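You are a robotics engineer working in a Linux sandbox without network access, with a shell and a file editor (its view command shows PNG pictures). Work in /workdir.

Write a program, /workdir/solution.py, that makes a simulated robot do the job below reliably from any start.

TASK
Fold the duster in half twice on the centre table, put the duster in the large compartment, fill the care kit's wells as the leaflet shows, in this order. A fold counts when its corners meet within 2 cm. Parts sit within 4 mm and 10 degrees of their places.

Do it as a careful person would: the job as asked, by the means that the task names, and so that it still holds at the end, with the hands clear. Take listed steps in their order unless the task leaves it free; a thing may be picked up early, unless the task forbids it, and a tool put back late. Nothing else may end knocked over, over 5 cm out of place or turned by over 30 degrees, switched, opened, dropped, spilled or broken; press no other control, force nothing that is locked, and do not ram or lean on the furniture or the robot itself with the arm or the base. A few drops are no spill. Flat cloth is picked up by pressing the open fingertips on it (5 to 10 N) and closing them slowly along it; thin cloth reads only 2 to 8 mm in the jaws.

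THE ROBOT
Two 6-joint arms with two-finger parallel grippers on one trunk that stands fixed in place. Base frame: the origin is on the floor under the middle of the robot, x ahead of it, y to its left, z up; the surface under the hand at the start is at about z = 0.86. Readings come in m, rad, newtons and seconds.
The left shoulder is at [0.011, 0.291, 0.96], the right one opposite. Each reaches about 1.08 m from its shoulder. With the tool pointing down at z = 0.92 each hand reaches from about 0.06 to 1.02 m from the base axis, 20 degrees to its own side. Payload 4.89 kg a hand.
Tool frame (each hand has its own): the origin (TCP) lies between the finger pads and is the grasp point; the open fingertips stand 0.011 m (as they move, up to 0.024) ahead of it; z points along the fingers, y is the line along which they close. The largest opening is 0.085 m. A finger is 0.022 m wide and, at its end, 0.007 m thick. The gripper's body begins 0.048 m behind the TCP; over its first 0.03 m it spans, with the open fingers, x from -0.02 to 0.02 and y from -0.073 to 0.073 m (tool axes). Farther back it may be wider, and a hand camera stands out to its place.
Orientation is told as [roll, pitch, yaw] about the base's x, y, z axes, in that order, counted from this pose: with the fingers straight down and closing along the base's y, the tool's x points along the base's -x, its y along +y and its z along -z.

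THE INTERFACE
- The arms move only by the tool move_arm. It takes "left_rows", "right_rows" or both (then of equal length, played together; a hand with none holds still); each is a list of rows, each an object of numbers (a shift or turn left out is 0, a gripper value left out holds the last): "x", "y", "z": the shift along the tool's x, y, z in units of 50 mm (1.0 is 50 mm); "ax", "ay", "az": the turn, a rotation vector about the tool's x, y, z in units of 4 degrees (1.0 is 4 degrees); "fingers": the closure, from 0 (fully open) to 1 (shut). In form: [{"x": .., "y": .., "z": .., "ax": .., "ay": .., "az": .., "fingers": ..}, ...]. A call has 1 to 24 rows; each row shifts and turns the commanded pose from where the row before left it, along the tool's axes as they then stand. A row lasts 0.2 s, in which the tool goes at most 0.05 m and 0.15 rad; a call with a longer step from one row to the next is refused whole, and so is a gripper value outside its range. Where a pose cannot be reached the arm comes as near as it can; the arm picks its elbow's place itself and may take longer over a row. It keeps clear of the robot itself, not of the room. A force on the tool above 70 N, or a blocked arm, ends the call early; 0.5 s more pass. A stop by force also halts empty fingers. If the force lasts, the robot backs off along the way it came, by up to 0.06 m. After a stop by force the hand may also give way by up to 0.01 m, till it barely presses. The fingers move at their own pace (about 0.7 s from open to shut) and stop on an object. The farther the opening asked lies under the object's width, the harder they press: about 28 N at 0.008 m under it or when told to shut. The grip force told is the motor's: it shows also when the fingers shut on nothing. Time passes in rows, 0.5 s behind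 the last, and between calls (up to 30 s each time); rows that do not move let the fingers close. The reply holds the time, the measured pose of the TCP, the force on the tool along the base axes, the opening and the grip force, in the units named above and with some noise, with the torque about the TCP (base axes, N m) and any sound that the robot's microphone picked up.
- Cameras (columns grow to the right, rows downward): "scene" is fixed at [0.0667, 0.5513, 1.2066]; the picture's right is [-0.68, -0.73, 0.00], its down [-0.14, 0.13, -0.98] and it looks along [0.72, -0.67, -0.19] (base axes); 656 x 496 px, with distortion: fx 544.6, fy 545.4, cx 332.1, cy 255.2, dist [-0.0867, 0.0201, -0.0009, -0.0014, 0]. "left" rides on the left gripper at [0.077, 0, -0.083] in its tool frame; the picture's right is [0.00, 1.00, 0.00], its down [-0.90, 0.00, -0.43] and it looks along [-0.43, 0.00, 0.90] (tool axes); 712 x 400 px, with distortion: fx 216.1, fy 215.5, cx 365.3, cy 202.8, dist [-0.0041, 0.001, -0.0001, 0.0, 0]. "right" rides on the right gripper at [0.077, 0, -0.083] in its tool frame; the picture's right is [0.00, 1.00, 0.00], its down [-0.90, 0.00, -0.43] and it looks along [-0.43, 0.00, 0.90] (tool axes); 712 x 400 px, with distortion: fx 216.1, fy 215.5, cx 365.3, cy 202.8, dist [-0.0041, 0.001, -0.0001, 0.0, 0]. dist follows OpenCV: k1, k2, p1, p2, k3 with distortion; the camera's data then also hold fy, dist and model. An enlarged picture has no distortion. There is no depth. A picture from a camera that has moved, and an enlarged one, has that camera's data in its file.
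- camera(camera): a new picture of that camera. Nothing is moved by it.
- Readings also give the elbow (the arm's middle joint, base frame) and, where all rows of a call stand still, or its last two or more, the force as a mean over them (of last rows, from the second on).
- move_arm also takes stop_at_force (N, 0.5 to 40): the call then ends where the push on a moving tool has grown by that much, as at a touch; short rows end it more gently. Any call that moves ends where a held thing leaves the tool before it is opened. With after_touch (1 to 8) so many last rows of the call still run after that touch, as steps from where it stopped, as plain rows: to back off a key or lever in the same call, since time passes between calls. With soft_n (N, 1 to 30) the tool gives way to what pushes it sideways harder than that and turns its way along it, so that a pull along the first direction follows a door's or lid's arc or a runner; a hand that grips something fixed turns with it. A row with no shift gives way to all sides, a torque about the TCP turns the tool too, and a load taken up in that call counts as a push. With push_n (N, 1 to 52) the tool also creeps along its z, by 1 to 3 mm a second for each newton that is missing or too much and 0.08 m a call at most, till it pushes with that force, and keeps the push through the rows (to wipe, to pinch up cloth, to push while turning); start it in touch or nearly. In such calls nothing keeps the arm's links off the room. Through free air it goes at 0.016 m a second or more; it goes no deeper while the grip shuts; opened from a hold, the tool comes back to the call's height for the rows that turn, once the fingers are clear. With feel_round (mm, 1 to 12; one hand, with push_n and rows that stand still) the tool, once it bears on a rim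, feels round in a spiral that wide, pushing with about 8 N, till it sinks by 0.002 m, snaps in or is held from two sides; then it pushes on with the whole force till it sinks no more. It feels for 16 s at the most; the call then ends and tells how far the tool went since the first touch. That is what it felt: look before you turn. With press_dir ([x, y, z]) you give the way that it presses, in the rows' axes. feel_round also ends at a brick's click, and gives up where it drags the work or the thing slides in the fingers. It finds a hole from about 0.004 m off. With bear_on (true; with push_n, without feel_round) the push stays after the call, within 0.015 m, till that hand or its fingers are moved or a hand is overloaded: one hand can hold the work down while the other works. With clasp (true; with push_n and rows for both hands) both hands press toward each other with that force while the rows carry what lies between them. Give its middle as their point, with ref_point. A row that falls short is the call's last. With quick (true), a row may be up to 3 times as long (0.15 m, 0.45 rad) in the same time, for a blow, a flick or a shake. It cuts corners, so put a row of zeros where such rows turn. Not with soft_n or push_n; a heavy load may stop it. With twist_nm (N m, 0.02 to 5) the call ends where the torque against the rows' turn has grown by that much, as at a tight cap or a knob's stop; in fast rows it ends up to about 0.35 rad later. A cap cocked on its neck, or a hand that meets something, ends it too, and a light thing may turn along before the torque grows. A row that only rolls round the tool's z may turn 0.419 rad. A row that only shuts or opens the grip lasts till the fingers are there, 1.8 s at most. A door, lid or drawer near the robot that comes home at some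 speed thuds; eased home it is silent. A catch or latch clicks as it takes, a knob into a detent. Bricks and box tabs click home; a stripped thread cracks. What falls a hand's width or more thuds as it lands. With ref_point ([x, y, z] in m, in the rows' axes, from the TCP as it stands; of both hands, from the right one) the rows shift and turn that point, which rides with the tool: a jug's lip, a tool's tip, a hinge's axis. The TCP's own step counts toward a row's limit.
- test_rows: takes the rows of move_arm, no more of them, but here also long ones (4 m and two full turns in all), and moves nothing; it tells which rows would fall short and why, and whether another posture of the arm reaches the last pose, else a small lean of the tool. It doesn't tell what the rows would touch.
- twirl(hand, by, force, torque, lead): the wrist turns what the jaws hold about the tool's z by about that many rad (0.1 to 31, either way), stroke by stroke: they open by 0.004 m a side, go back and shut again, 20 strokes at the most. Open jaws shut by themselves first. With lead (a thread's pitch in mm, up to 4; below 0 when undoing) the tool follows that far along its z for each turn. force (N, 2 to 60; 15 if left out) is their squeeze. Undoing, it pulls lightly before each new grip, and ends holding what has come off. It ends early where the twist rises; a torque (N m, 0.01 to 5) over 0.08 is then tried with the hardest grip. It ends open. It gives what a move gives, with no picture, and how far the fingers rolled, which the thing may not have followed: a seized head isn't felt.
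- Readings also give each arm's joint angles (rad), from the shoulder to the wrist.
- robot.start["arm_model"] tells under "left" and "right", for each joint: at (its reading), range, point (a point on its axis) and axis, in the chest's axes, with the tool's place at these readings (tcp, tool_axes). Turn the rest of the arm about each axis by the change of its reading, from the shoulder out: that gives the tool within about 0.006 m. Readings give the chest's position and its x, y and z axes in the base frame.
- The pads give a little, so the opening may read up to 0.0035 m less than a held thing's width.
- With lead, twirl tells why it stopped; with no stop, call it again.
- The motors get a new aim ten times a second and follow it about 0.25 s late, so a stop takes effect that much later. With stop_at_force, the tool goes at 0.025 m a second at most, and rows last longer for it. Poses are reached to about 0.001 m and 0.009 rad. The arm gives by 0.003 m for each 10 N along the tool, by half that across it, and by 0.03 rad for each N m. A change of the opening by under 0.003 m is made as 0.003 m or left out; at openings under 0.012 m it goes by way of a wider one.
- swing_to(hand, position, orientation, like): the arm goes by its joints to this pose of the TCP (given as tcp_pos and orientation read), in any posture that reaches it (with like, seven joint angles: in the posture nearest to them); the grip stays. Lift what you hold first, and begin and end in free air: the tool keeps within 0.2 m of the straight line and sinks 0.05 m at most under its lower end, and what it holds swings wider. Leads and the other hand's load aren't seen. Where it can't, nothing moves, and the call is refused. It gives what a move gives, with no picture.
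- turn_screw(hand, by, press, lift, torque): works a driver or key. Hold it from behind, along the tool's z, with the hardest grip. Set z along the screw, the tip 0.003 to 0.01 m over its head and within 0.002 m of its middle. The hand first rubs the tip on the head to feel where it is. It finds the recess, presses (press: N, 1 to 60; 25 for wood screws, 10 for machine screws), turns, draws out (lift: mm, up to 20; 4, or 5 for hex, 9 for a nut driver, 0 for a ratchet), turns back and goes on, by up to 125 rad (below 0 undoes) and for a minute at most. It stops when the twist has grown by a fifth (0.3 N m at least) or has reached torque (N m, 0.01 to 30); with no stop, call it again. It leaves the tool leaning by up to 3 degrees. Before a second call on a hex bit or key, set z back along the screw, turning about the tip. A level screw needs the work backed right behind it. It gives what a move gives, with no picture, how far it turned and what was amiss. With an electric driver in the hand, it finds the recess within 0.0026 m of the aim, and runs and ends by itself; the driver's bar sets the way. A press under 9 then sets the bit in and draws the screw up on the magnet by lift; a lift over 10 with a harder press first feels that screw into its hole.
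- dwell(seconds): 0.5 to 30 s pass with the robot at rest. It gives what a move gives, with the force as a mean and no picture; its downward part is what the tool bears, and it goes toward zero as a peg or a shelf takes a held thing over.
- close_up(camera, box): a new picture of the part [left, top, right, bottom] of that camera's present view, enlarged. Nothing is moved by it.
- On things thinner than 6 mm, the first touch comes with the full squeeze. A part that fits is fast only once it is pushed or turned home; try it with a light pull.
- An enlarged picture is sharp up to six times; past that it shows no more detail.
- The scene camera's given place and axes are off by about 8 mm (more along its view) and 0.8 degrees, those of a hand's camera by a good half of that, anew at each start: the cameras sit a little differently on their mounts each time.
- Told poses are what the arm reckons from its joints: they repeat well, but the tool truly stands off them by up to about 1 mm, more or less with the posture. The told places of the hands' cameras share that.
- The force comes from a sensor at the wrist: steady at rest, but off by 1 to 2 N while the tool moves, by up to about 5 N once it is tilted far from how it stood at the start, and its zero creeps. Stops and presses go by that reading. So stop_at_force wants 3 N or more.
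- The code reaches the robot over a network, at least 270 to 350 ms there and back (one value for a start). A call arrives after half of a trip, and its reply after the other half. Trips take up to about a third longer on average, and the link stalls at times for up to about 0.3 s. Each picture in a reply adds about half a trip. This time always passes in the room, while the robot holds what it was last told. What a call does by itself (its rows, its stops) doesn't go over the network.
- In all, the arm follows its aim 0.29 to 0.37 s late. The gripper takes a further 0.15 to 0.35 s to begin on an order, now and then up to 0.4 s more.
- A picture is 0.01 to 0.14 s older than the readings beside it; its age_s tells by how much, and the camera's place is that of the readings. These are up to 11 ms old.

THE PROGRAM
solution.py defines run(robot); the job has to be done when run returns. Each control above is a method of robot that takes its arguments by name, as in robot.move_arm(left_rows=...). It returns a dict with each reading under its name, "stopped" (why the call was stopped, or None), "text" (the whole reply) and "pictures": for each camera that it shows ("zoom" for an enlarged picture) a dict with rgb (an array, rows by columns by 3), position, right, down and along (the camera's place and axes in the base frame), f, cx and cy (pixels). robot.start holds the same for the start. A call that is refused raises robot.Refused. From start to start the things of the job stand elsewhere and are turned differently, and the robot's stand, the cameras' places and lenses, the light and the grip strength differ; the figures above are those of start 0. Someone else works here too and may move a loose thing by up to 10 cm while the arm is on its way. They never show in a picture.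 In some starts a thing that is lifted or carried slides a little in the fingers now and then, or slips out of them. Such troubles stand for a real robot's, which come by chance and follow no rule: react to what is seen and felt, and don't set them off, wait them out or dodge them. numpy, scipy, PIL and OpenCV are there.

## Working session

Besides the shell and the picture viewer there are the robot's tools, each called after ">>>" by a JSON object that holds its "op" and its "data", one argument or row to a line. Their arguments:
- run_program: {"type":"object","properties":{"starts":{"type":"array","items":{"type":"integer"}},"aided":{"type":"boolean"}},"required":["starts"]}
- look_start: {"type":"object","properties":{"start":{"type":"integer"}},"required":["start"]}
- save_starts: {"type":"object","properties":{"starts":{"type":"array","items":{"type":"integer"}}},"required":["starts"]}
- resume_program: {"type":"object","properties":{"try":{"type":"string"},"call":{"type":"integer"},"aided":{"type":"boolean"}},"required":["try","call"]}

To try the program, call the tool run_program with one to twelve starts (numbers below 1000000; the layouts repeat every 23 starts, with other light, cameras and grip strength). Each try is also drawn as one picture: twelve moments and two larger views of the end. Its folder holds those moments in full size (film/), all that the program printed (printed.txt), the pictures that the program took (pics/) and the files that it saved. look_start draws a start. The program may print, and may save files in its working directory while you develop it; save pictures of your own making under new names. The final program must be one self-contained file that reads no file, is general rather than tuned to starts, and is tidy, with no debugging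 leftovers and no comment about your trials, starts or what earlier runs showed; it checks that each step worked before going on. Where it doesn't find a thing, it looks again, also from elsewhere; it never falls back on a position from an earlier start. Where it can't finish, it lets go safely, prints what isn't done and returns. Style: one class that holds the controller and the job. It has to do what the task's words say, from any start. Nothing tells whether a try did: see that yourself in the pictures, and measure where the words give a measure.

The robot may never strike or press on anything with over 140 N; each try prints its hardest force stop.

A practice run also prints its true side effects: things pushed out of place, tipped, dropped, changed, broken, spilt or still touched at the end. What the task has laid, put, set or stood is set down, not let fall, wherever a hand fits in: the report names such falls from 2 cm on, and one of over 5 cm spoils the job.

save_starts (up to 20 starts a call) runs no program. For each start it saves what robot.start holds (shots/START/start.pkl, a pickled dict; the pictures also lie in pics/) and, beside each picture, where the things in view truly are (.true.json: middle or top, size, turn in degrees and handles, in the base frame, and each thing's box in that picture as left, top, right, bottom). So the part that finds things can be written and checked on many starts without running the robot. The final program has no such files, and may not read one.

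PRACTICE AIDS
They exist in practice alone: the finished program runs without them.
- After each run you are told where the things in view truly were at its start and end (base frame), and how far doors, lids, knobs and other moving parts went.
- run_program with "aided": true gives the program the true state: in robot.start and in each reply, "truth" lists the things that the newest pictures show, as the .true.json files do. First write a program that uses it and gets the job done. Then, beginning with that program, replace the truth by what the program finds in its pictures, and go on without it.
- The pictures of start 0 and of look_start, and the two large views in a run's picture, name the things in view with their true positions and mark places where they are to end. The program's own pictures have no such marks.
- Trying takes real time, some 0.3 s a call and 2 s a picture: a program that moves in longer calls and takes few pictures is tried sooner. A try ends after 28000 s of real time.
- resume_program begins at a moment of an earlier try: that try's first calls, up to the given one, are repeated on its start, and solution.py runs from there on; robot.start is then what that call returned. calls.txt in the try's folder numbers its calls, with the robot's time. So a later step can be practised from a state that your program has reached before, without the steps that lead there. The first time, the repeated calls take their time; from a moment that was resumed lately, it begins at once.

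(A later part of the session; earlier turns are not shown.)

```bash
cd /workdir && cat src/50_duster.py
```

```text
    # ---- seeing the duster ----

    def find_work_area(self):
        """Finds the bare table to the left of the board: from the table's edge, and up to the green tape dispenser."""
        near, far, _, left = self.board
        view = self.look("left", placed(self.bench, vec(near + 0.08, left + 0.25, TABLE)), 0.5, vec(0.26, 0.42, 0))
        cells = grid((near - 0.14, far + 0.1, left + 0.03, left + 0.7), 0.002, TABLE)
        pixels = project(view, placed(self.bench, cells))
        rise = np.median(np.diff(sample(view["tones"][..., 1], pixels[:70, :200]), axis=0), 1)
        edge = cells[np.argmax(rise) + 1, 0, 0] if rise.max() > 0.03 else near
        green = ndimage.binary_opening(sample(likeness(view, "green"), pixels) > 0.5, iterations=4) & (cells[..., 1] > left + 0.25)
        x, y, _ = cells[green].min(0) if green.any() else cells[-1, -1]
        self.fixtures["dispenser"] = [box_on(self.bench, (x - 0.005, x + 0.5, y - 0.005, y + 0.5), TABLE, TABLE + 0.21)]
        self.fixtures["beside the dispenser"] = [box_on(self.bench, (edge, x + 0.5, y + 0.15, y + 0.5), TABLE, TABLE + 0.3)]
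        self.zone = edge, far + 0.09, left, min(y, left + 0.5)

    def adjust_left_camera(self):
        """Finds, with the case's wells, how the left hand's camera is mounted."""
        views = [self.look("left", self.plate_middle(), distance, vec(0.11, 0.07, 0), turn(yaw * UP) @ TOOL_DOWN)
                 for yaw, distance in ((-1.9, 0.27), (-0.6, 0.33), (0.9, 0.27))]
        values, fit = self.fit_case(views, self.case, np.zeros(6), (0.008, 0.003, 0.001, 0.001), play=0.001)
        log("left mount", fit, values[3:] * 1000, (values[:3] - self.case) * 1000)
        if fit > 0.5:
            self.mount["left"] = values[3:]
        self.balance(self.developed(self.picture("left")))

    def duster_in(self, view, area, height=TABLE + 0.002):
        """The duster's outline within an area of the board's frame: its border, its corners and its size."""
        cells = placed(self.bench, grid(area, 0.001, height))
        pixels = project(view, cells)
        shown = sample(self.unhidden(view), pixels) > 0.99
        if height < BOARD + 0.005:
            shown &= ~inside(in_frame(self.case, cells), CASE_AREA, 0.02)
        colours, raw = sample(view["colours"], pixels), sample(view["rgb"], pixels)
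        clipped = np.mean((raw[..., 0] > 251) & (raw[..., 2] < 130))
        mask = cloth_mask(colours, clipped, shown) if shown.mean() > 0.1 else None
        if mask is None or mask.sum() < 1500:
            return None
        border = cells[0, 0] + 0.001 * border_of(mask) @ turn(self.bench[2] * UP).T
        shade = np.log(cv2.GaussianBlur(colours[..., 1], (0, 0), 1.5) + 0.1)
        ripple = np.abs(shade - cv2.GaussianBlur(shade * mask, (0, 0), 8) / (cv2.GaussianBlur(1.0 * mask, (0, 0), 8) + 1e-6))
        core, hidden = ndimage.binary_erosion(mask, iterations=5), ~ndimage.binary_erosion(shown, iterations=3)
        corners = corners_of(border)
        for corner in corners:
            apart = np.linalg.norm(cells - corner["point"], axis=-1)
            corner["ripple"] = np.percentile(np.append(ripple[core & (apart < 0.045)], 0), 95)
            corner["mark"] = corner["square"] * np.exp(-(corner["ripple"] / 0.12) ** 2) * (apart[hidden].min() > 0.006)
        return {"border": border, "corners": corners, "area": mask.sum() * 1e-6, "middle": cells[mask].mean(0),
                "mask": mask, "colours": colours, "cells": cells}

    def see_duster(self):
        """Looks at the work area from above, with the right hand out of the way."""
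        near, far, right, left = self.zone
        for aside in (0.0, -0.15, 0.15):
            area = near + 0.002, far, right - 0.04 + min(aside, 0), left + max(aside, 0)
            middle = placed(self.bench, vec((near + far) / 2 - 0.02, (right + left) / 2 + aside, TABLE))
            self.travel({"right": self.rest_pose("right")} | {"left": self.viewpoint("left", middle, 0.48, alone=True)}, FULL_OPENING)
            self.call("dwell", seconds=0.5)
            duster = self.duster_in(self.close_up("left", middle + vec(0.21, 0.27, 0) * CORNERS), area)
            if duster:
                return duster
        raise Trouble("the duster was not found")

    @staticmethod
    def edge_holds(duster):
        """Pairs of places to pinch on one hem, at a corner and as far from it as the hem can be followed; best first."""
        border, holds = duster["border"], []
        for corner, way in itertools.product(duster["corners"], (-1, 1)):
            count, end = straight_run(border, corner["index"], way), None
            for other in duster["corners"]:
                steps = way * (other["index"] - corner["index"]) % len(border)
                apart = np.linalg.norm(other["point"] - corner["point"])
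                if other["mark"] > 0.3 and 0.9 * DUSTER < 0.001 * steps < 1.1 * DUSTER and 0.75 * DUSTER < apart < 1.06 * DUSTER:
                    count, end = steps, other
            if count > 115 and corner["mark"] > 0.1:
                hem = stretch_of(border, corner["index"], corner["index"] + way * count)
                inward = way * np.cross(UP, unit(hem[-1] - hem[0]))
                first = corner["point"] + BESIDE * corner["sides"][way] + WITHIN * corner["sides"][-way]
                last = (end["point"] + BESIDE * end["sides"][-way] + WITHIN * end["sides"][way] if end
                        else hem[-28] + WITHIN * inward)
                if end:
                    first, last = first + P["deep"] * corner["sides"][-way], last + P["deep"] * end["sides"][way]
                worth = 0.001 * count * (corner["mark"] + (end["mark"] if end else 0.0)) ** 0.5
                holds.append({"points": np.array([first, last]), "inward": inward, "worth": worth,
                              "ends": ((corner, -way), (end, way)) if end else None})
        return sorted(holds, key=lambda hold: -hold["worth"])

    @staticmethod
    def tip_holds(duster):
        """Pairs of places to pinch: at a tip of the outline, and beside another tip that lies far from it.

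        Held askew like this, the duster's free corners do not come to lie on each other.
        """
        border, holds = duster["border"], []
        for (tip, other), way in itertools.product(itertools.permutations(duster["corners"], 2), (-1, 1)):
            index = other["index"] + 85 * way
            middle, along, wavy = line_through(stretch_of(border, index - 15, index + 15))
            points = np.array([tip["point"] + 0.024 * tip["inward"], middle + 0.012 * np.cross(UP, along)])
            span = min(np.linalg.norm(tip["point"] - other["point"]), 0.25, np.linalg.norm(points[1] - points[0]) + 0.08)
            holds.append({"points": points, "inward": None, "ends": None,
                          "worth": 0.15 * span * (1 + 0.4 * tip["mark"] + 0.2 * other["mark"] - min(100 * wavy, 0.3))})
        return holds

    # ---- handling the duster ----

    def leant_options(self, hand, tip, camera_side, opening):
        """Poses that put the fingertips at a place, their balls, and the cost of those that are in reach and clear.

        Open fingers lean only about their closing direction, so that both touch, and the corners that touch are aimed.
        """
        upright = tool_axes(-UP, np.cross(camera_side, UP))
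        if opening:
            lean, twist = np.reshape(np.meshgrid(0.05 * np.arange(-14, 15), 0.3 * np.arange(-2, 3)), (2, -1))
            axes = turn(np.outer(twist, UP)) @ turn(np.outer(lean, upright[:, 1])) @ upright
        else:
            (axes, lean), twist = self.leanings(upright, 0.8), 0.0
        corner = np.clip(6 * axes[:, 2, :1], -1, 1) * (0.009 if opening else 0.0)
        points = tip - tip_ahead(opening) * axes[..., 2] + corner * axes[..., 0]
        points[:, 2] = tip[2] - (axes[:, 2] @ self.finger_balls(opening)[:, :3].T).min(1)
        centres, radii = self.balls(hand, points, axes, opening, fingers=False)
        good = self.reachable(hand, points, axes) & ((self.distance(centres) - radii).min(-1) > 0.01)
        return {"points": points, "axes": axes, "centres": centres.astype(np.float32), "radii": radii.astype(np.float32),
                "cost": np.where(good, lean ** 2 + twist ** 2, np.inf)}

    def both(self, tips, facing, opening=0.0, before=None, limit=1.5):
        """The least leant poses for the hands at two tips, with the cameras facing along their line, and the cost.

        Poses that point like those before are preferred.
        """
        line = unit(at_height(tips[1] - tips[0], 0))
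        options = [self.leant_options(hand, tip, way * line, opening) for hand, tip, way in zip(HANDS, tips, facing)]
        cost = np.add.outer(*[option["cost"] + (np.sum((option["axes"][..., 2] - before[hand][1][:, 2]) ** 2, -1) if before else 0)
                              for hand, option in zip(HANDS, options)])
        order = np.argsort(cost, axis=None)[:np.sum(cost < limit)]
        for chunk in filter(len, np.split(order, range(10, len(order), 200))):
            pairs = np.unravel_index(chunk, cost.shape)
            apart = self.gap_between(*[(option["centres"][picks], option["radii"]) for option, picks in zip(options, pairs)]) > 0.012
            if apart.any():
                best = tuple(picks[np.argmax(apart)] for picks in pairs)
                return {hand: (option["points"][pick], option["axes"][pick]) for hand, option, pick in zip(HANDS, options, best)}, cost[best]
        return None, np.inf

    def course_cost(self, stations, facing, opening, limit):
        """The cost of pinching at the first pair of tips and going through the others without a wrist unwinding."""
        total, before = 0.0, None
        for index, tips in enumerate(stations):
            weight = 0.5 if index else 3.0
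            poses, cost = self.both(tips, facing, 0.0 if index else opening, limit=min((limit - total) / weight, 1.0))
            total += weight * cost
            if poses is None:
                return np.inf
            rolls = vec(*[self.skeleton(hand, poses[hand][0][None], poses[hand][1][None])["roll"][0] for hand in HANDS])
            if index and np.abs(rolls - before).max() > np.pi:
                return np.inf
            before = rolls
        return total

    def best_course(self, points, courses, opening):
        """Shares two places to pinch out to the hands, and picks the cameras' facing and one of the courses.

        A course has a cost, and a way that gives the fingertips' stations for the span between them.
        """
        best, span = {"cost": np.inf}, np.linalg.norm(points[1] - points[0])
        for shared, (extra, way) in itertools.product((points, points[::-1]), courses):
            stations = way(span)
            extra += 0.1 * (1 - unit(shared[1] - shared[0]) @ unit(stations[0][1] - stations[0][0]))
            for facing in ((1, -1), (-1, -1), (1, 1), (-1, 1))[::1 if span > 0.17 else -1]:
                cost = extra + self.course_cost([shared, stations[0], stations[-1]], facing, opening, best["cost"] - extra)
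                if cost < best["cost"]:
                    best = {"cost": cost, "points": shared, "way": way, "facing": facing, "opening": opening}
        return best if best["cost"] < np.inf else None

    def lead(self, plan, stations, step):
        """Takes the shut hands through pairs of tips; their line turns without shrinking. Tells whether the cloth slipped."""
        ways, now = [self.aim], self.tips()
        for tips in stations:
            first, last = now[1] - now[0], tips[1] - tips[0]
            angle = np.arctan2(np.cross(first, last)[2], first @ last)
            count = int(max(abs(angle) / 0.25, np.linalg.norm(tips - now, axis=1).max() / 0.12)) + 1
            for share in np.arange(1, count + 1) / count:
                line = (1 - share) * turn(share * angle * UP) @ first + share * turn((share - 1) * angle * UP) @ last
                middle = (1 - share) * now.mean(0) + share * tips.mean(0)
                poses = self.both(middle + np.outer([-0.5, 0.5], line), plan["facing"], before=ways[-1])[0]
                ways += [poses] if poses else []
            now = tips
        if len(ways) == 1:
            raise Trouble("the duster is out of the hands' reach")
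        stop = self.move(ways[1:], step, 0.0)
        if stop and "left the tool" not in stop:
            raise Trouble("the arms were stopped: " + stop)
        return bool(stop)

    def tips(self):
        return np.array([point + tip_ahead(0) * axes[:, 2] for point, axes in map(self.pose, HANDS)])

    def span(self):
        return np.linalg.norm(np.diff(self.tips(), axis=0))

    def pinching(self):
        return np.array([0.0014 < self.width(hand) < 0.02 for hand in HANDS])

    def pinch(self, plan):
        """Presses the open fingertips on the cloth, closes them slowly and lifts a little; tells which hands hold it."""
        poses, _ = self.both(plan["points"], plan["facing"], plan["opening"])
        self.travel({hand: self.within_reach(hand, point + 0.06 * UP, axes) for hand, (point, axes) in poses.items()}, plan["opening"])
        self.move([{hand: (point - back * axes[:, 2], axes) for hand, (point, axes) in poses.items()} for back in (0.025, 0.008)], 0.02)
        self.stay(HANDS, 5, push_n=P["push"])
        self.note("pressed")
        if self.stay(HANDS, 7, np.linspace(plan["opening"], 0, 8)[1:], push_n=P["push"]):
            self.stay(HANDS, 3, 0.0)
        self.note("shut")
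        self.shift(HANDS, 0.02 * UP, step=0.007, opening=0.0)
        self.note("lifted")
        return self.pinching()

    def release(self, opening=0.03, rise=0.07):
        self.stay(HANDS, 4, np.linspace(0.012, opening, 4))
        self.note("opened")
        self.move([{hand: self.within_reach(hand, point + rise * UP, axes) for hand, (point, axes) in self.aim.items()}], 0.02)

    def tauten(self):
        """Draws the left hand away from the right till the cloth between them is straight; returns their distance."""
        tips, span = self.tips(), self.span()
        if span < 0.365 and self.shift(["left"], (0.37 - span) * unit(tips[1] - tips[0]), step=0.004, stop_at_force=3):
            self.note("taut")
            return self.span() - 0.012
        return self.span()

    def over_the_edge(self, length, start=-0.045):
        """The way that lays down what hangs so far from the fingertips: down beyond the table's edge and in over it.

        The edge sweeps the hem backward, so that it cannot tuck under.
        """
        near, _, right, left = self.zone

        def way(span):
            y = right + np.clip((left - right - span) / 2, 0.045, 0.055)
            return [placed(self.bench, np.array([(near + s, y, TABLE + h), (near + s, y + span, TABLE + h)]))
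                    for s, h in ((start, length + 0.05), (start, 0.025 + 0.25 * length), (0.05, 0.04), (length, 0.025), (length + 0.03, 0.013))]
        return way

    def lay(self, plan, slack=False):
        """Lifts the pinched duster till it hangs and lays it down along the plan's way; tells whether both hands kept it."""
        stations = plan["way"](self.span())
        lifted = at_height(self.tips().T, [0.6 * stations[0][0, 2] + 0.4 * TABLE] * 2).T
        slipped = self.lead(plan, [lifted], 0.025)
        self.note("up")
        if slipped or not self.pinching().all():
            self.let_down()
            return False
        slipped = self.lead(plan, stations[:1], 0.03)
        self.note("hang")
        if slack and not slipped:
            stations = plan["way"](self.tauten())
        if slipped or self.lead(plan, stations[1:], 0.018):
            self.let_down()
            return False
        self.note("down")
        self.release()
        return True

    def let_down(self):
        """Drags whatever the hands still hold onto the work area, lets go of it and lifts the hands."""
        self.aim = {hand: self.pose(hand) for hand in HANDS}
        near, _, right, _ = self.zone
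        if self.pinching().any():
            tips = in_frame(self.bench, self.tips())
            by = np.maximum(vec(near + 0.22, right + 0.06, TABLE + 0.03) - tips.min(0), vec(0, 0, -1)) @ turn(self.bench[2] * UP).T
            for offset in (at_height(by, 0), by[2] * UP):
                self.move([{hand: self.within_reach(hand, point + offset, axes) for hand, (point, axes) in self.aim.items()}], 0.02, 0.0)
        self.release()

    def spread(self, holds):
        """Lifts the duster by the best of the holds that the hands can take, and drags it out over the table."""
        options = []
        for hold in sorted(holds, key=lambda hold: -hold["worth"]):
            if options and hold["worth"] < max(option[0] for option in options):
                break
            plan = self.best_course(hold["points"], [(0.0, self.over_the_edge(0.26 - P["deep"] * bool(hold["ends"])))], PINCH_OPENING)
            if plan:
                options.append((hold["worth"] / (1 + 0.4 * plan["cost"]), hold, plan))
        if not options:
            raise Trouble("the duster lies out of the hands' reach")
        _, hold, plan = max(options, key=lambda option: option[0])
        log("SPREAD", "tips" if hold["inward"] is None else "edge", bool(hold["ends"]), hold["worth"], plan["cost"], plan["facing"], self.cloth_err(plan["points"]), P["deep"])
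        self.pinch(plan)
        self.lay(plan, slack=hold["inward"] is None)

    def fold(self, points, layers):
        """Lifts the duster by the ends of its middle line and lays it down doubled; tells whether the hands could."""
        plan = self.best_course(points, [(0.0, self.over_the_edge(0.135))], PINCH_OPENING if layers == 1 else P["open"])
        if plan is None:
            return False
        log("FOLD", layers, plan["cost"], plan["facing"], "line", unit(plan["points"][1] - plan["points"][0]), self.crease_err(plan["points"]), P)
        if self.pinch(plan).all():
            return self.lay(plan)
        self.shift(HANDS, -0.01 * UP, step=0.01)
        self.release()
        return False

    @staticmethod
    def first_crease(duster, hem):
        """The hold half way along the two sides that start at a hem's corners; None if they do not lie straight."""
        border, points, worth = duster["border"], [], hem["worth"]
        for corner, way in hem["ends"]:
            side = stretch_of(border, corner["index"], corner["index"] + 200 * way)
            count = np.argmax(np.linalg.norm(side - corner["point"], axis=1) > DUSTER / 2)
            if count < 100:
                return None
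            points.append(side[count])
            worth *= np.exp(-(line_through(side[5:count + 20])[2] / 0.003) ** 2)
        line = points[1] - points[0]
        worth *= (1 + 0.3 * hem["inward"][0]) * (0.93 < np.linalg.norm(line) / DUSTER < 1.05)
        return {"points": points + np.outer([BESIDE, -BESIDE], unit(line)), "worth": worth}

    def second_crease(self, duster):
        """The places to pinch on the line that mirrors the doubled duster's open corners onto each other."""
        middle, along, across, length, width = self.rectangle(duster)
        across = across * np.sign(across @ heading(self.bench[2]))
        ends = middle - width / 2 * across + np.outer([-0.5, 0.5], length * along)
        for corner in duster["corners"]:
            near = np.linalg.norm(ends - corner["point"], axis=1) < 0.025
            ends[near & (corner["square"] > 0.2)] = at_height(corner["point"], TABLE)
        along = unit(ends[1] - ends[0])
        border = duster["border"] - ends.mean(0)
        across = np.cross(UP, along) * np.sign(np.cross(UP, along) @ across)
        depths = border[np.abs(border @ along) < 0.015] @ across
        return ends.mean(0) + 0.003 * UP + np.outer([depths.min() + P["hem"], depths.max() - P["crease"]], across)

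    @staticmethod
    def rectangle(duster):
        """The smallest rectangle round the duster: its middle, the ways along and across it, its length and its width."""
        (x, y), sizes, angle = cv2.minAreaRect(np.float32(1000 * duster["border"][:, :2]))
        along = heading(np.radians(angle + 90 * (sizes[1] > sizes[0])))
        return vec(x / 1000, y / 1000, TABLE), along, np.cross(UP, along), max(sizes) / 1000, min(sizes) / 1000

    def crease_hold(self, duster):
        """The places to pinch at the ends of the folded duster's far side, which is its second crease."""
        middle, along, across, length, width = self.rectangle(duster)
        out, depth, span = max([(way * along, length, width) for way in (-1, 1)] + [(way * across, width, length) for way in (-1, 1)],
                               key=lambda side: side[0] @ heading(self.bench[2]))
        return middle + 0.005 * UP + (depth / 2 - P["back"]) * out + np.outer([-1, 1], np.cross(UP, out)) * (span / 2 - 0.028)

    def stowing_courses(self):
        """Ways to drag the folded duster over a wall into the compartment."""
        near, far, right, left = COMPARTMENT_AREA
        for angle, side, aside in itertools.product(np.radians([90, 0, 180]), (1, -1), (0.0, 0.012)):
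            line = heading(angle)
            away = side * np.cross(line, UP)
            middle = vec((near + far) / 2 - aside * abs(line[0]), (right + left) / 2 + aside * abs(line[1]), CASE_FLOOR)

            def way(span, middle=middle, away=away, line=line):
                return [placed(self.case, middle + s * away + h * UP + np.outer([-0.5, 0.5], span * line)) for s, h in STOW_PATH]
            yield 10 * aside + 0.5 * (away[1] > 0.5) + 0.3 * (away[0] < -0.5), way

    def stow(self, duster, courses=None):
        plan = self.best_course(self.crease_hold(duster), courses or list(self.stowing_courses()), P["open4"])
        if plan is None:
            raise Trouble("the hands cannot take the duster to the compartment")
        w = plan["way"](0.1)
        log("STOW", plan["cost"], plan["facing"], "away", unit(at_height(w[-1][0] - w[0][0], 0)), self.crease_err(plan["points"]), P)
        self.pinch(plan)
        return self.lay(plan)

    def clear_work_area(self):
        """Stands the parts that are on the duster's side of the board somewhere else."""
        for name in PARTS:
            for _ in range(4):
                if name in self.parts and in_frame(self.bench, self.middle(name))[1] > self.board[3] - 0.065:
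                    self.move_part(name, False)

    def fold_duster(self):
        folds = 0
        for _ in range(14):
            try:
                duster = self.see_duster()
                middle, along, _, length, width = self.rectangle(duster)
                self.note("SEEN %d %.2f %.3f %.3f" % (folds, duster["area"] / DUSTER ** 2, length, width))
                if folds == 2:
                    if length < 0.185:
                        return duster
                    folds = 0
                if folds == 1 and width < 0.17 and length > 0.27:
                    folds = 2 if self.fold(self.second_crease(duster), 2) else 0
                    continue
                holds = self.edge_holds(duster) if duster["area"] > 0.33 * DUSTER ** 2 else []
                creases = [self.first_crease(duster, hold) for hold in holds if hold["ends"]]
                best = max(filter(None, creases), key=lambda hold: hold["worth"], default={"worth": 0.0})
                log("creases", [round(c["worth"], 2) for c in creases if c])
                folds = 0
                if best["worth"] > 0.25 and duster["area"] > 0.68 * DUSTER ** 2:
                    folds = 1 if self.fold(best["points"], 1) else 0
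                else:
                    self.spread(holds + self.tip_holds(duster))
            except Trouble as trouble:
                log("TROUBLE", trouble)
                self.let_down()
                folds = 0
        raise Trouble("the duster could not be folded")
```

```bash
cd /workdir && cat src/40_parts.py
```

```text
    # ---- handling the parts ----

    def grips(self, name):
        """Ways to hold a part, cheapest first: (cost, lean from its axis, its foot and its axis in the tool frame)."""
        radius, _, body, _ = PARTS[name]["shape"][0]
        tip, length = tip_ahead(2 * radius), self.length(name)
        heights = np.arange(0.0005, length, 0.001)
        options = []
        for lean, height, beyond in itertools.product(np.radians([0, 10, 20, 30, 38, 45, 52, 64, 75, 90, 105]),
                                                      np.arange(0.01, body - 0.005, 0.004), (0.0, 0.005, 0.01)):
            for side in (1, -1) if lean else (1,):
                axis = vec(side * np.sin(lean), 0, -np.cos(lean))
                foot = vec(0, 0, tip - beyond) - height * axis
                x, _, z = (foot + heights[:, None] * axis).T
                held = heights[(np.abs(x) < 0.0105) & (z < tip) & (z > tip - 0.037) & (heights < body)]
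                fouls = (np.abs(x) < 0.02 + radius) & (z - radius * np.sin(lean) < tip - np.where(heights < body, 0.04, 0.056))
                if len(held) >= 10 and not fouls.any() and (beyond == 0 or lean > 0.6):
                    cost = 0.06 * max(22 - len(held), 0) + 15 * abs(held.mean() - 0.45 * length)
                    options.append((cost + (2 * lean if lean < 0.6 else abs(lean - (0.8 if lean < 1 else 1.57))), lean, foot, axis))
        return sorted(options, key=lambda option: option[0])

    @staticmethod
    def holds(grip, foot, axis, spins):
        """Tool poses, one for each spin about its axis, that hold a part at the given pose in the given grip."""
        first = unit(np.cross(UP if abs(axis[2]) < 0.95 else vec(1, 0, 0), axis))
        closing = turn(np.outer(spins, axis)) @ first
        world = tool_axes(np.broadcast_to(axis, closing.shape), closing)
        axes = world @ tool_axes(grip[3], vec(0, 1, 0)).T
        return foot - axes @ grip[2], axes

    def take_as_held(self, name, part):
        """Notes how a part at a pose lies in the right hand, and points round it, and under it, to keep clear of things."""
        point, axes = self.pose("right")
        foot, axis = (part["foot"] - point) @ axes * vec(1, 0, 1), unit(part["axis"] @ axes * vec(1, 0, 1))
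        self.grip = 0.0, np.arccos(-axis[2]), foot, axis
        ring = turn(np.outer(np.arange(8) * np.pi / 4, axis)) @ vec(0, 1, 0)
        points = np.vstack([foot + height * axis + 1.08 * radius * ring for radius, low, high, _ in PARTS[name]["shape"]
                            for height in np.linspace(low, high, 3)])
        points = np.vstack([points, points[:8] - SAG * UP @ axes])
        self.load["right"] = np.column_stack([points, np.zeros(len(points))])

    def held_pose(self):
        point, axes = self.pose("right")
        return {"foot": point + axes @ self.grip[2], "axis": axes @ self.grip[3], "mark": 1.0}

    def best_hold(self, name, grip, foot, axis, spare, at_well=False):
        """The cost and the spin of the best way to stand at a part's pose, with the fingers so much wider than it."""
        spins = np.arange(36) * np.pi / 18 if abs(axis[2]) > 0.2 else vec(0, np.pi)
        points, axes = self.holds(grip, foot, axis, spins)
        good = axes[:, 2, 2] < -0.57
        for rise in (0.0, 0.045):
            good &= self.reachable("right", points + rise * UP, axes, STRETCH + 0.004 * (rise > 0))
        if not good.any():
            return np.inf, 0.0
        spins, points, axes = spins[good], points[good], axes[good]
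        opening = 2 * PARTS[name]["shape"][0][0] + spare
        floor = np.min([self.clearance("right", points, axes, size, list(self.parts), False) for size in (opening, opening - spare)], 0)
        around = np.min([self.clearance("right", points + rise * UP, axes, opening, [name, *self.fixtures], False)
                         for rise in (0.0, 0.02, 0.045)], 0)
        cost = (3 * np.clip(1 - around / 0.008, 0, 1) + 0.3 * np.clip(1 - floor / 0.003, 0, 1) + 2 * np.abs(axes[:, 2, 1])
                + (0.5 if at_well else 0.2) * (1 + axes[:, 0, 0]) + 0.1 * np.abs(self.skeleton("right", points, axes)["roll"]))
        cost[(around < 0.001) | (floor < 0.0005)] = np.inf
        return cost.min(), spins[np.argmin(cost)]

    def free_spots(self, name, origin, lying):
        """Level places away from the duster's side where a part can be put down, the nearest and roomiest first."""
        near, far, right, left = self.board
        radius = self.length(name) / 2 if lying else PARTS[name]["shape"][0][0]
        local = grid((near + 0.012, far - 0.1, right - 0.14, left - 0.12), 0.012, 0).reshape(-1, 3)
        level = ~inside(local, self.board, radius + 0.02) | inside(local, self.board, -radius - 0.008) & (not lying)
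        spots = placed(self.bench, local[level & (local[:, 0] > near + radius)])
        spots = spots[~inside(in_frame(self.case, spots), CASE_AREA, radius + 0.012)]
        spots[:, 2] = self.support(spots)
        room = np.minimum(self.distance(spots + 0.015 * UP, [name, *self.fixtures]) - radius, 0.05)
        cost = np.linalg.norm(spots - origin, axis=1) - 12 * room
        chosen = []
        for index in np.argsort(cost):
            if room[index] > 0.02 and all(np.linalg.norm(spots[index] - other) > 0.05 for other in chosen):
                chosen.append(spots[index])
        return chosen[:5]

    def plan_move(self, name, to_well):
        """How to take a part nearer to its well: straight in, else stood up, else laid with its top toward the robot."""
        radius = PARTS[name]["shape"][0][0]
        part = self.held_pose() if self.grip else self.parts[name]
        toward = -heading(self.bench[2])
        beds = [spot + radius * UP - toward * self.length(name) / 2 for spot in self.free_spots(name, part["foot"], True)]
        for at_well, least, most, feet, axis in ((True, 0.0, 0.6, [self.well(name)] if to_well else [], UP),
                                                 (False, 0.0, 1.0, self.free_spots(name, part["foot"], False), UP),
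                                                 (False, 0.6, 2.5, beds, toward)):
            best = {"cost": np.inf}
            for grip in [self.grip] if self.grip else self.grips(name):
                if feet and grip[0] < best["cost"] and least <= grip[1] < most:
                    taking, spin = (0.0, 0.0) if self.grip else self.best_hold(name, grip, part["foot"], part["axis"], TAKING_ROOM)
                    for rank, foot in enumerate(feet if grip[0] + taking < best["cost"] else ()):
                        putting, end_spin = self.best_hold(name, grip, foot, axis, LEAVING_ROOM, at_well)
                        cost = grip[0] + taking + putting + 0.2 * rank
                        if cost < best["cost"]:
                            best = {"cost": cost, "grip": grip, "spin": spin, "at_well": at_well,
                                    "foot": foot, "axis": axis, "end_spin": end_spin}
            if best["cost"] < np.inf:
                return best
        raise Trouble("no way to move the " + name)

    def hold_pose(self, grip, part, spin):
        points, axes = self.holds(grip, part["foot"], part["axis"], [spin])
        return points[0], axes[0]

    def hover(self, pose, opening):
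        """The lowest pose straight above the given one that is well clear of everything."""
        points = pose[0] + np.outer(np.arange(0.015, 0.16, 0.005), UP)
        axes = np.broadcast_to(pose[1], (len(points), 3, 3))
        free = self.clearance("right", points, axes, opening) > 0.013
        if self.load["right"] is None:
            free &= self.clearance("right", points, axes, 0.01) > 0.013
        return self.within_reach("right", points[min(len(free) - np.argmin(free[::-1]), len(free) - 1) if not free.all() else 0], pose[1])

    def seen_again(self, name, view):
        """A resting part's pose fitted anew in one view."""
        return self.fit_part(name, [view], self.parts[name]["foot"], self.parts[name]["axis"], freedom(self.parts[name]["axis"]))

    def all_in_place(self, view, target):
        """Whether the loose parts round the target are still where they were last seen, as far as a view shows."""
        for name, known in self.parts.items():
            if name not in self.seated | {target} and known["mark"] > 0 and np.linalg.norm(self.middle(name) - self.middle(target)) < 0.16:
                part = self.seen_again(name, view)
                if part["visible"] > 0.7 and part["mark"] < 0.8 * LIKELY:
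                    log("moved?", name, part["mark"], part["visible"], self.err(name, known))
                    return False
        return True

    def approach(self, name, to_well):
        """Brings the hand over a part, confirms by sight where it is, and returns the plan for moving it."""
        doubted = None
        for _ in range(4):
            if self.parts.get(name, {"mark": 0})["mark"] == 0:
                self.survey()
                if name in self.seated:
                    return None
                if self.parts.get(name, {"mark": 0})["mark"] == 0:
                    raise Trouble("the " + name + " was not found")
            plan, before = self.plan_move(name, to_well), self.parts[name]
            self.travel({"right": self.hover(self.hold_pose(plan["grip"], before, plan["spin"]), FULL_OPENING)}, FULL_OPENING)
            undisturbed = doubted is not None or self.all_in_place(self.picture("right"), name)
            part = self.seen_again(name, self.close_up("right", self.middle(name) + (self.length(name) / 2 + 0.015) * CORNERS))
            moved = np.linalg.norm(part["foot"] - before["foot"])
            log("approach", name, plan["at_well"], plan["cost"], "lean", plan["grip"][1], undisturbed, part["mark"], moved, self.err(name, part))
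            if undisturbed and part["mark"] > (LIKELY if moved < 0.004 else SURE):
                self.parts[name] = part
                if moved < 0.004:
                    return plan
            elif doubted is not None and np.linalg.norm(doubted - before["foot"]) < 0.005:
                return plan
            else:
                doubted, before["mark"] = before["foot"], 0.0
        raise Trouble("the " + name + " could not be seen clearly")

    def gripping(self, name):
        return abs(self.width("right") - 2 * PARTS[name]["shape"][0][0] + 0.001) < 0.0045

    def steer(self, offset, goal):
        """Shifts the right hand sideways till the readings put a point of the tool frame over the goal."""
        for _ in range(3):
            point, axes = self.pose("right")
            miss = at_height(goal - point - axes @ offset, 0)
            if np.linalg.norm(miss) < 0.0003:
                break
            self.shift(["right"], miss)

    def take(self, name, plan):
        point, axes = self.hold_pose(plan["grip"], self.parts[name], plan["spin"])
        width = 2 * PARTS[name]["shape"][0][0]
        self.move([{"right": (self.hover((point, axes), width + TAKING_ROOM)[0], axes)}], opening=width + TAKING_ROOM)
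        stop = self.move([{"right": (point, axes)}], 0.006, stop_at_force=6)
        if stop and np.linalg.norm(self.pose("right")[0] - point) > 0.004:
            raise Trouble("the fingers met something above the " + name)
        self.steer(plan["grip"][2], self.parts[name]["foot"])
        self.stay(["right"], 3, np.linspace(width + 0.006, width - 0.01, 3))
        self.call("dwell", seconds=0.5)
        if not self.gripping(name):
            raise Trouble("the " + name + " is not in the fingers: %.4f" % self.width("right"))
        self.take_as_held(name, self.parts.pop(name))

    def skimming(self, ways):
        """Row poses through waypoints, each as low as is clear of things, and how far the held part is over the ground."""
        points, axes = self.trace([{"right": pose} for pose in ways], CARRY_STEP, 0.09)["right"]
        points, axes = np.vstack([self.aim["right"][0], points]), np.concatenate([[self.aim["right"][1]], axes])
        points[:, 2] = 0
        centres, radii = self.balls("right", points, axes, self.width("right"))
        rungs = np.arange(1.09, 0.875, -0.005)
        free = np.array([(self.distance(centres + rung * UP) - radii).min(-1) > 0.007 for rung in rungs])
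        lowest = rungs[np.maximum(np.argmin(free, 0) - 1, 0)]
        rows = np.arange(len(points))
        points[:, 2] = np.max(lowest - 0.01 * np.maximum(np.abs(rows[:, None] - rows) - 1, 0), 1)
        bottom = points[:, 2] + (axes[:, 2] @ self.load["right"][:, :3].T).min(1)
        return points, axes, bottom - self.support(points)

    def carry(self, name, goal):
        """Takes the held part to a pose gently and low, and as far as can be over the case, whose walls would stop a roll."""
        middle = self.grip[2] + self.grip[3] * self.length(name) / 2
        near, far, right, left = widened(CASE_AREA, -0.045)

        def over_case(pose, aside):
            local = np.clip(in_frame(self.case, pose[0] + pose[1] @ middle) + vec(0, aside, 0), (near, right, 0), (far, left, 2))
            return placed(self.case, local) - pose[1] @ middle, pose[1]

        best = np.inf, None
        for ways in [[over_case(self.aim["right"], aside), over_case(goal, 0), goal] for aside in (0, -0.07, 0.07)] + [[goal]]:
            points, axes, fall = self.skimming(ways)
            exposed = ~inside(in_frame(self.case, points + axes @ middle), CASE_AREA, -0.015)
            turning = np.linalg.norm(np.gradient(axes @ self.grip[3], axis=0), axis=1) > 0.02
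            risk = np.sum((fall + 0.02) * (1 + exposed * (2 + 3 * turning)))
            if risk < best[0] and self.reachable("right", points, axes, STRETCH + 0.008).all():
                best = risk, (points, axes)
        if best[1] is None:
            return self.travel({"right": goal}, step=CARRY_STEP)
        stop = (self.move([{"right": (best[1][0][0], best[1][1][0])}], CARRY_STEP) or self.play({"right": best[1]})
                or self.move([{"right": goal}], CARRY_STEP))
        if stop:
            raise Trouble("the arm was stopped: " + stop)

    def track_case(self, view):
        """Measures the case anew from close by, so that the arm's own small errors drop out; tells whether it could."""
        case, fit = self.fit_case([view], self.case, reaches=(0.004, 0.002, 0.001), play=0.004)
        log("sight", fit, (placed(case, vec(0, -0.1, 0)) - placed(self.case, vec(0, -0.1, 0)))[:2] * 1000)
        if fit > 0.45:
            self.set_case(case)
        return fit > 0.45

    def lower(self, goal):
        """Lowers the held part till it touches; returns how far above its goal its foot should then be."""
        down = self.held_pose()["foot"][2] - goal[2] + 0.008
        self.shift(["right"], -down * UP, step=0.004, stop_at_force=4)
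        log("lower", (self.held_pose()["foot"] - goal) * 1000, vec(*self.state["right_contact_force"]))
        return self.held_pose()["foot"][2] - goal[2]

    def set_down(self, plan):
        """Brings the held part down on its goal, feeling for the well if it meets the rim; returns how far it stays short."""
        goal = plan["foot"]
        point, axes = self.hold_pose(self.grip, plan, plan["end_spin"])
        self.move([{"right": (at_height(point, self.aim["right"][0][2]), axes)}], CARRY_STEP)
        over = goal[2] + (0.023 if plan["at_well"] else 0.01)
        if self.shift(["right"], min(over - self.held_pose()["foot"][2], 0) * UP, step=0.005, stop_at_force=4):
            return self.held_pose()["foot"][2] - goal[2]
        self.steer(self.grip[2], goal)
        short = self.lower(goal)
        if plan["at_well"] and 0.008 < short < PLATE - CASE_FLOOR + 0.006:
            self.stay(["right"], 3, push_n=5, feel_round=4, press_dir=(-UP @ self.aim["right"][1]).tolist())
            log("feel", (self.held_pose()["foot"] - goal) * 1000)
            if self.held_pose()["foot"][2] < goal[2] + short - 0.0015:
                short = self.lower(goal)
        return short

    def put(self, name, plan):
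        """Carries the held part to its goal. One that has slid in the fingers is stood on a free spot, to be taken anew."""
        sighted = True
        for _ in range(3):
            self.carry(name, self.hover(self.hold_pose(self.grip, plan, plan["end_spin"]), self.width("right")))
            if self.gripping(name) and plan["at_well"]:
                sighted = self.track_case(self.close_up("right", plan["foot"] + vec(-0.01, 0, 0.015) + vec(0.06, 0.08, 0) * CORNERS))
                plan["foot"] = self.well(name)
                log("inhand", name, self.err(name, self.held_pose()))
            short = self.set_down(plan) if self.gripping(name) and (sighted or not plan["at_well"]) else np.inf
            if not self.gripping(name):
                break
            if short < (0.008 if plan["at_well"] else 0.04):
                self.let_go(name, {"foot": plan["foot"], "axis": plan["axis"], "mark": float(sighted)})
                return plan["at_well"]
            if short < np.inf:
                held = self.held_pose()
                self.take_as_held(name, {**held, "foot": at_height(held["foot"], min(held["foot"][2], PLATE))})
                self.shift(["right"], 0.02 * UP, step=0.01)
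            log("REGRIP", name, short)
            plan = self.plan_move(name, False)
        raise Trouble("the " + name + " could not be put down")

    def let_go(self, name, part):
        opening = 2 * PARTS[name]["shape"][0][0] + LEAVING_ROOM
        self.stay(["right"], 4, np.minimum(opening, np.linspace(opening - 0.006, opening + 0.003, 4)))
        self.grip = self.load["right"] = None
        self.parts[name] = part
        point, axes = self.aim["right"]
        self.move([{"right": (point + 0.015 * UP, axes)}, {"right": self.hover((point, axes), FULL_OPENING)}], 0.012)

    def check_seat(self, name):
        """Looks whether the part just let go stands in its well."""
        self.stay(["right"], 3, FULL_OPENING)
        view = self.close_up("right", self.middle(name) + vec(0.06, 0.08, 0.04) * CORNERS)
        self.seated.add(name)
        self.track_case(view)
        if not self.sits(name, [view]):
            self.survey()

    def recover(self, name):
        """After a trouble: puts down what is still held, draws the hand back and looks at everything anew."""
        self.fixtures.pop("unseen", None)
        if self.grip and self.gripping(name):
            self.shift(["right"], (TABLE - 0.02 - self.held_pose()["foot"][2]) * UP, step=0.005, stop_at_force=4)
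        self.grip = self.load["right"] = None
        self.stay(["right"], 3, min(max(self.width("right"), 2 * PARTS[name]["shape"][0][0] + LEAVING_ROOM), FULL_OPENING))
        point, axes = self.aim["right"]
        self.move([{"right": self.within_reach("right", at_height(point, max(point[2], 1.02)), axes)}], 0.02)
        self.survey()

    def move_part(self, name, to_well):
        """One move of a part toward its well; tells whether it went as planned."""
        try:
            plan = self.approach(name, to_well)
            if plan:
                self.take(name, plan)
                if self.put(name, plan):
                    self.check_seat(name)
            return True
        except Trouble as trouble:
            log("TROUBLE", trouble)
            self.recover(name)
            return False

    def fill_wells(self):
        """Seats the parts in the leaflet's order, and goes over them again as long as a last look finds one amiss."""
        patience = dict.fromkeys(PARTS, 10)
        for _ in range(3):
            for name in PARTS:
                while name not in self.seated and patience[name] > 0:
                    patience[name] -= 1 if self.move_part(name, True) else 3
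            self.survey()
            if all(name in self.seated or patience[name] <= 0 for name in PARTS):
                break
```

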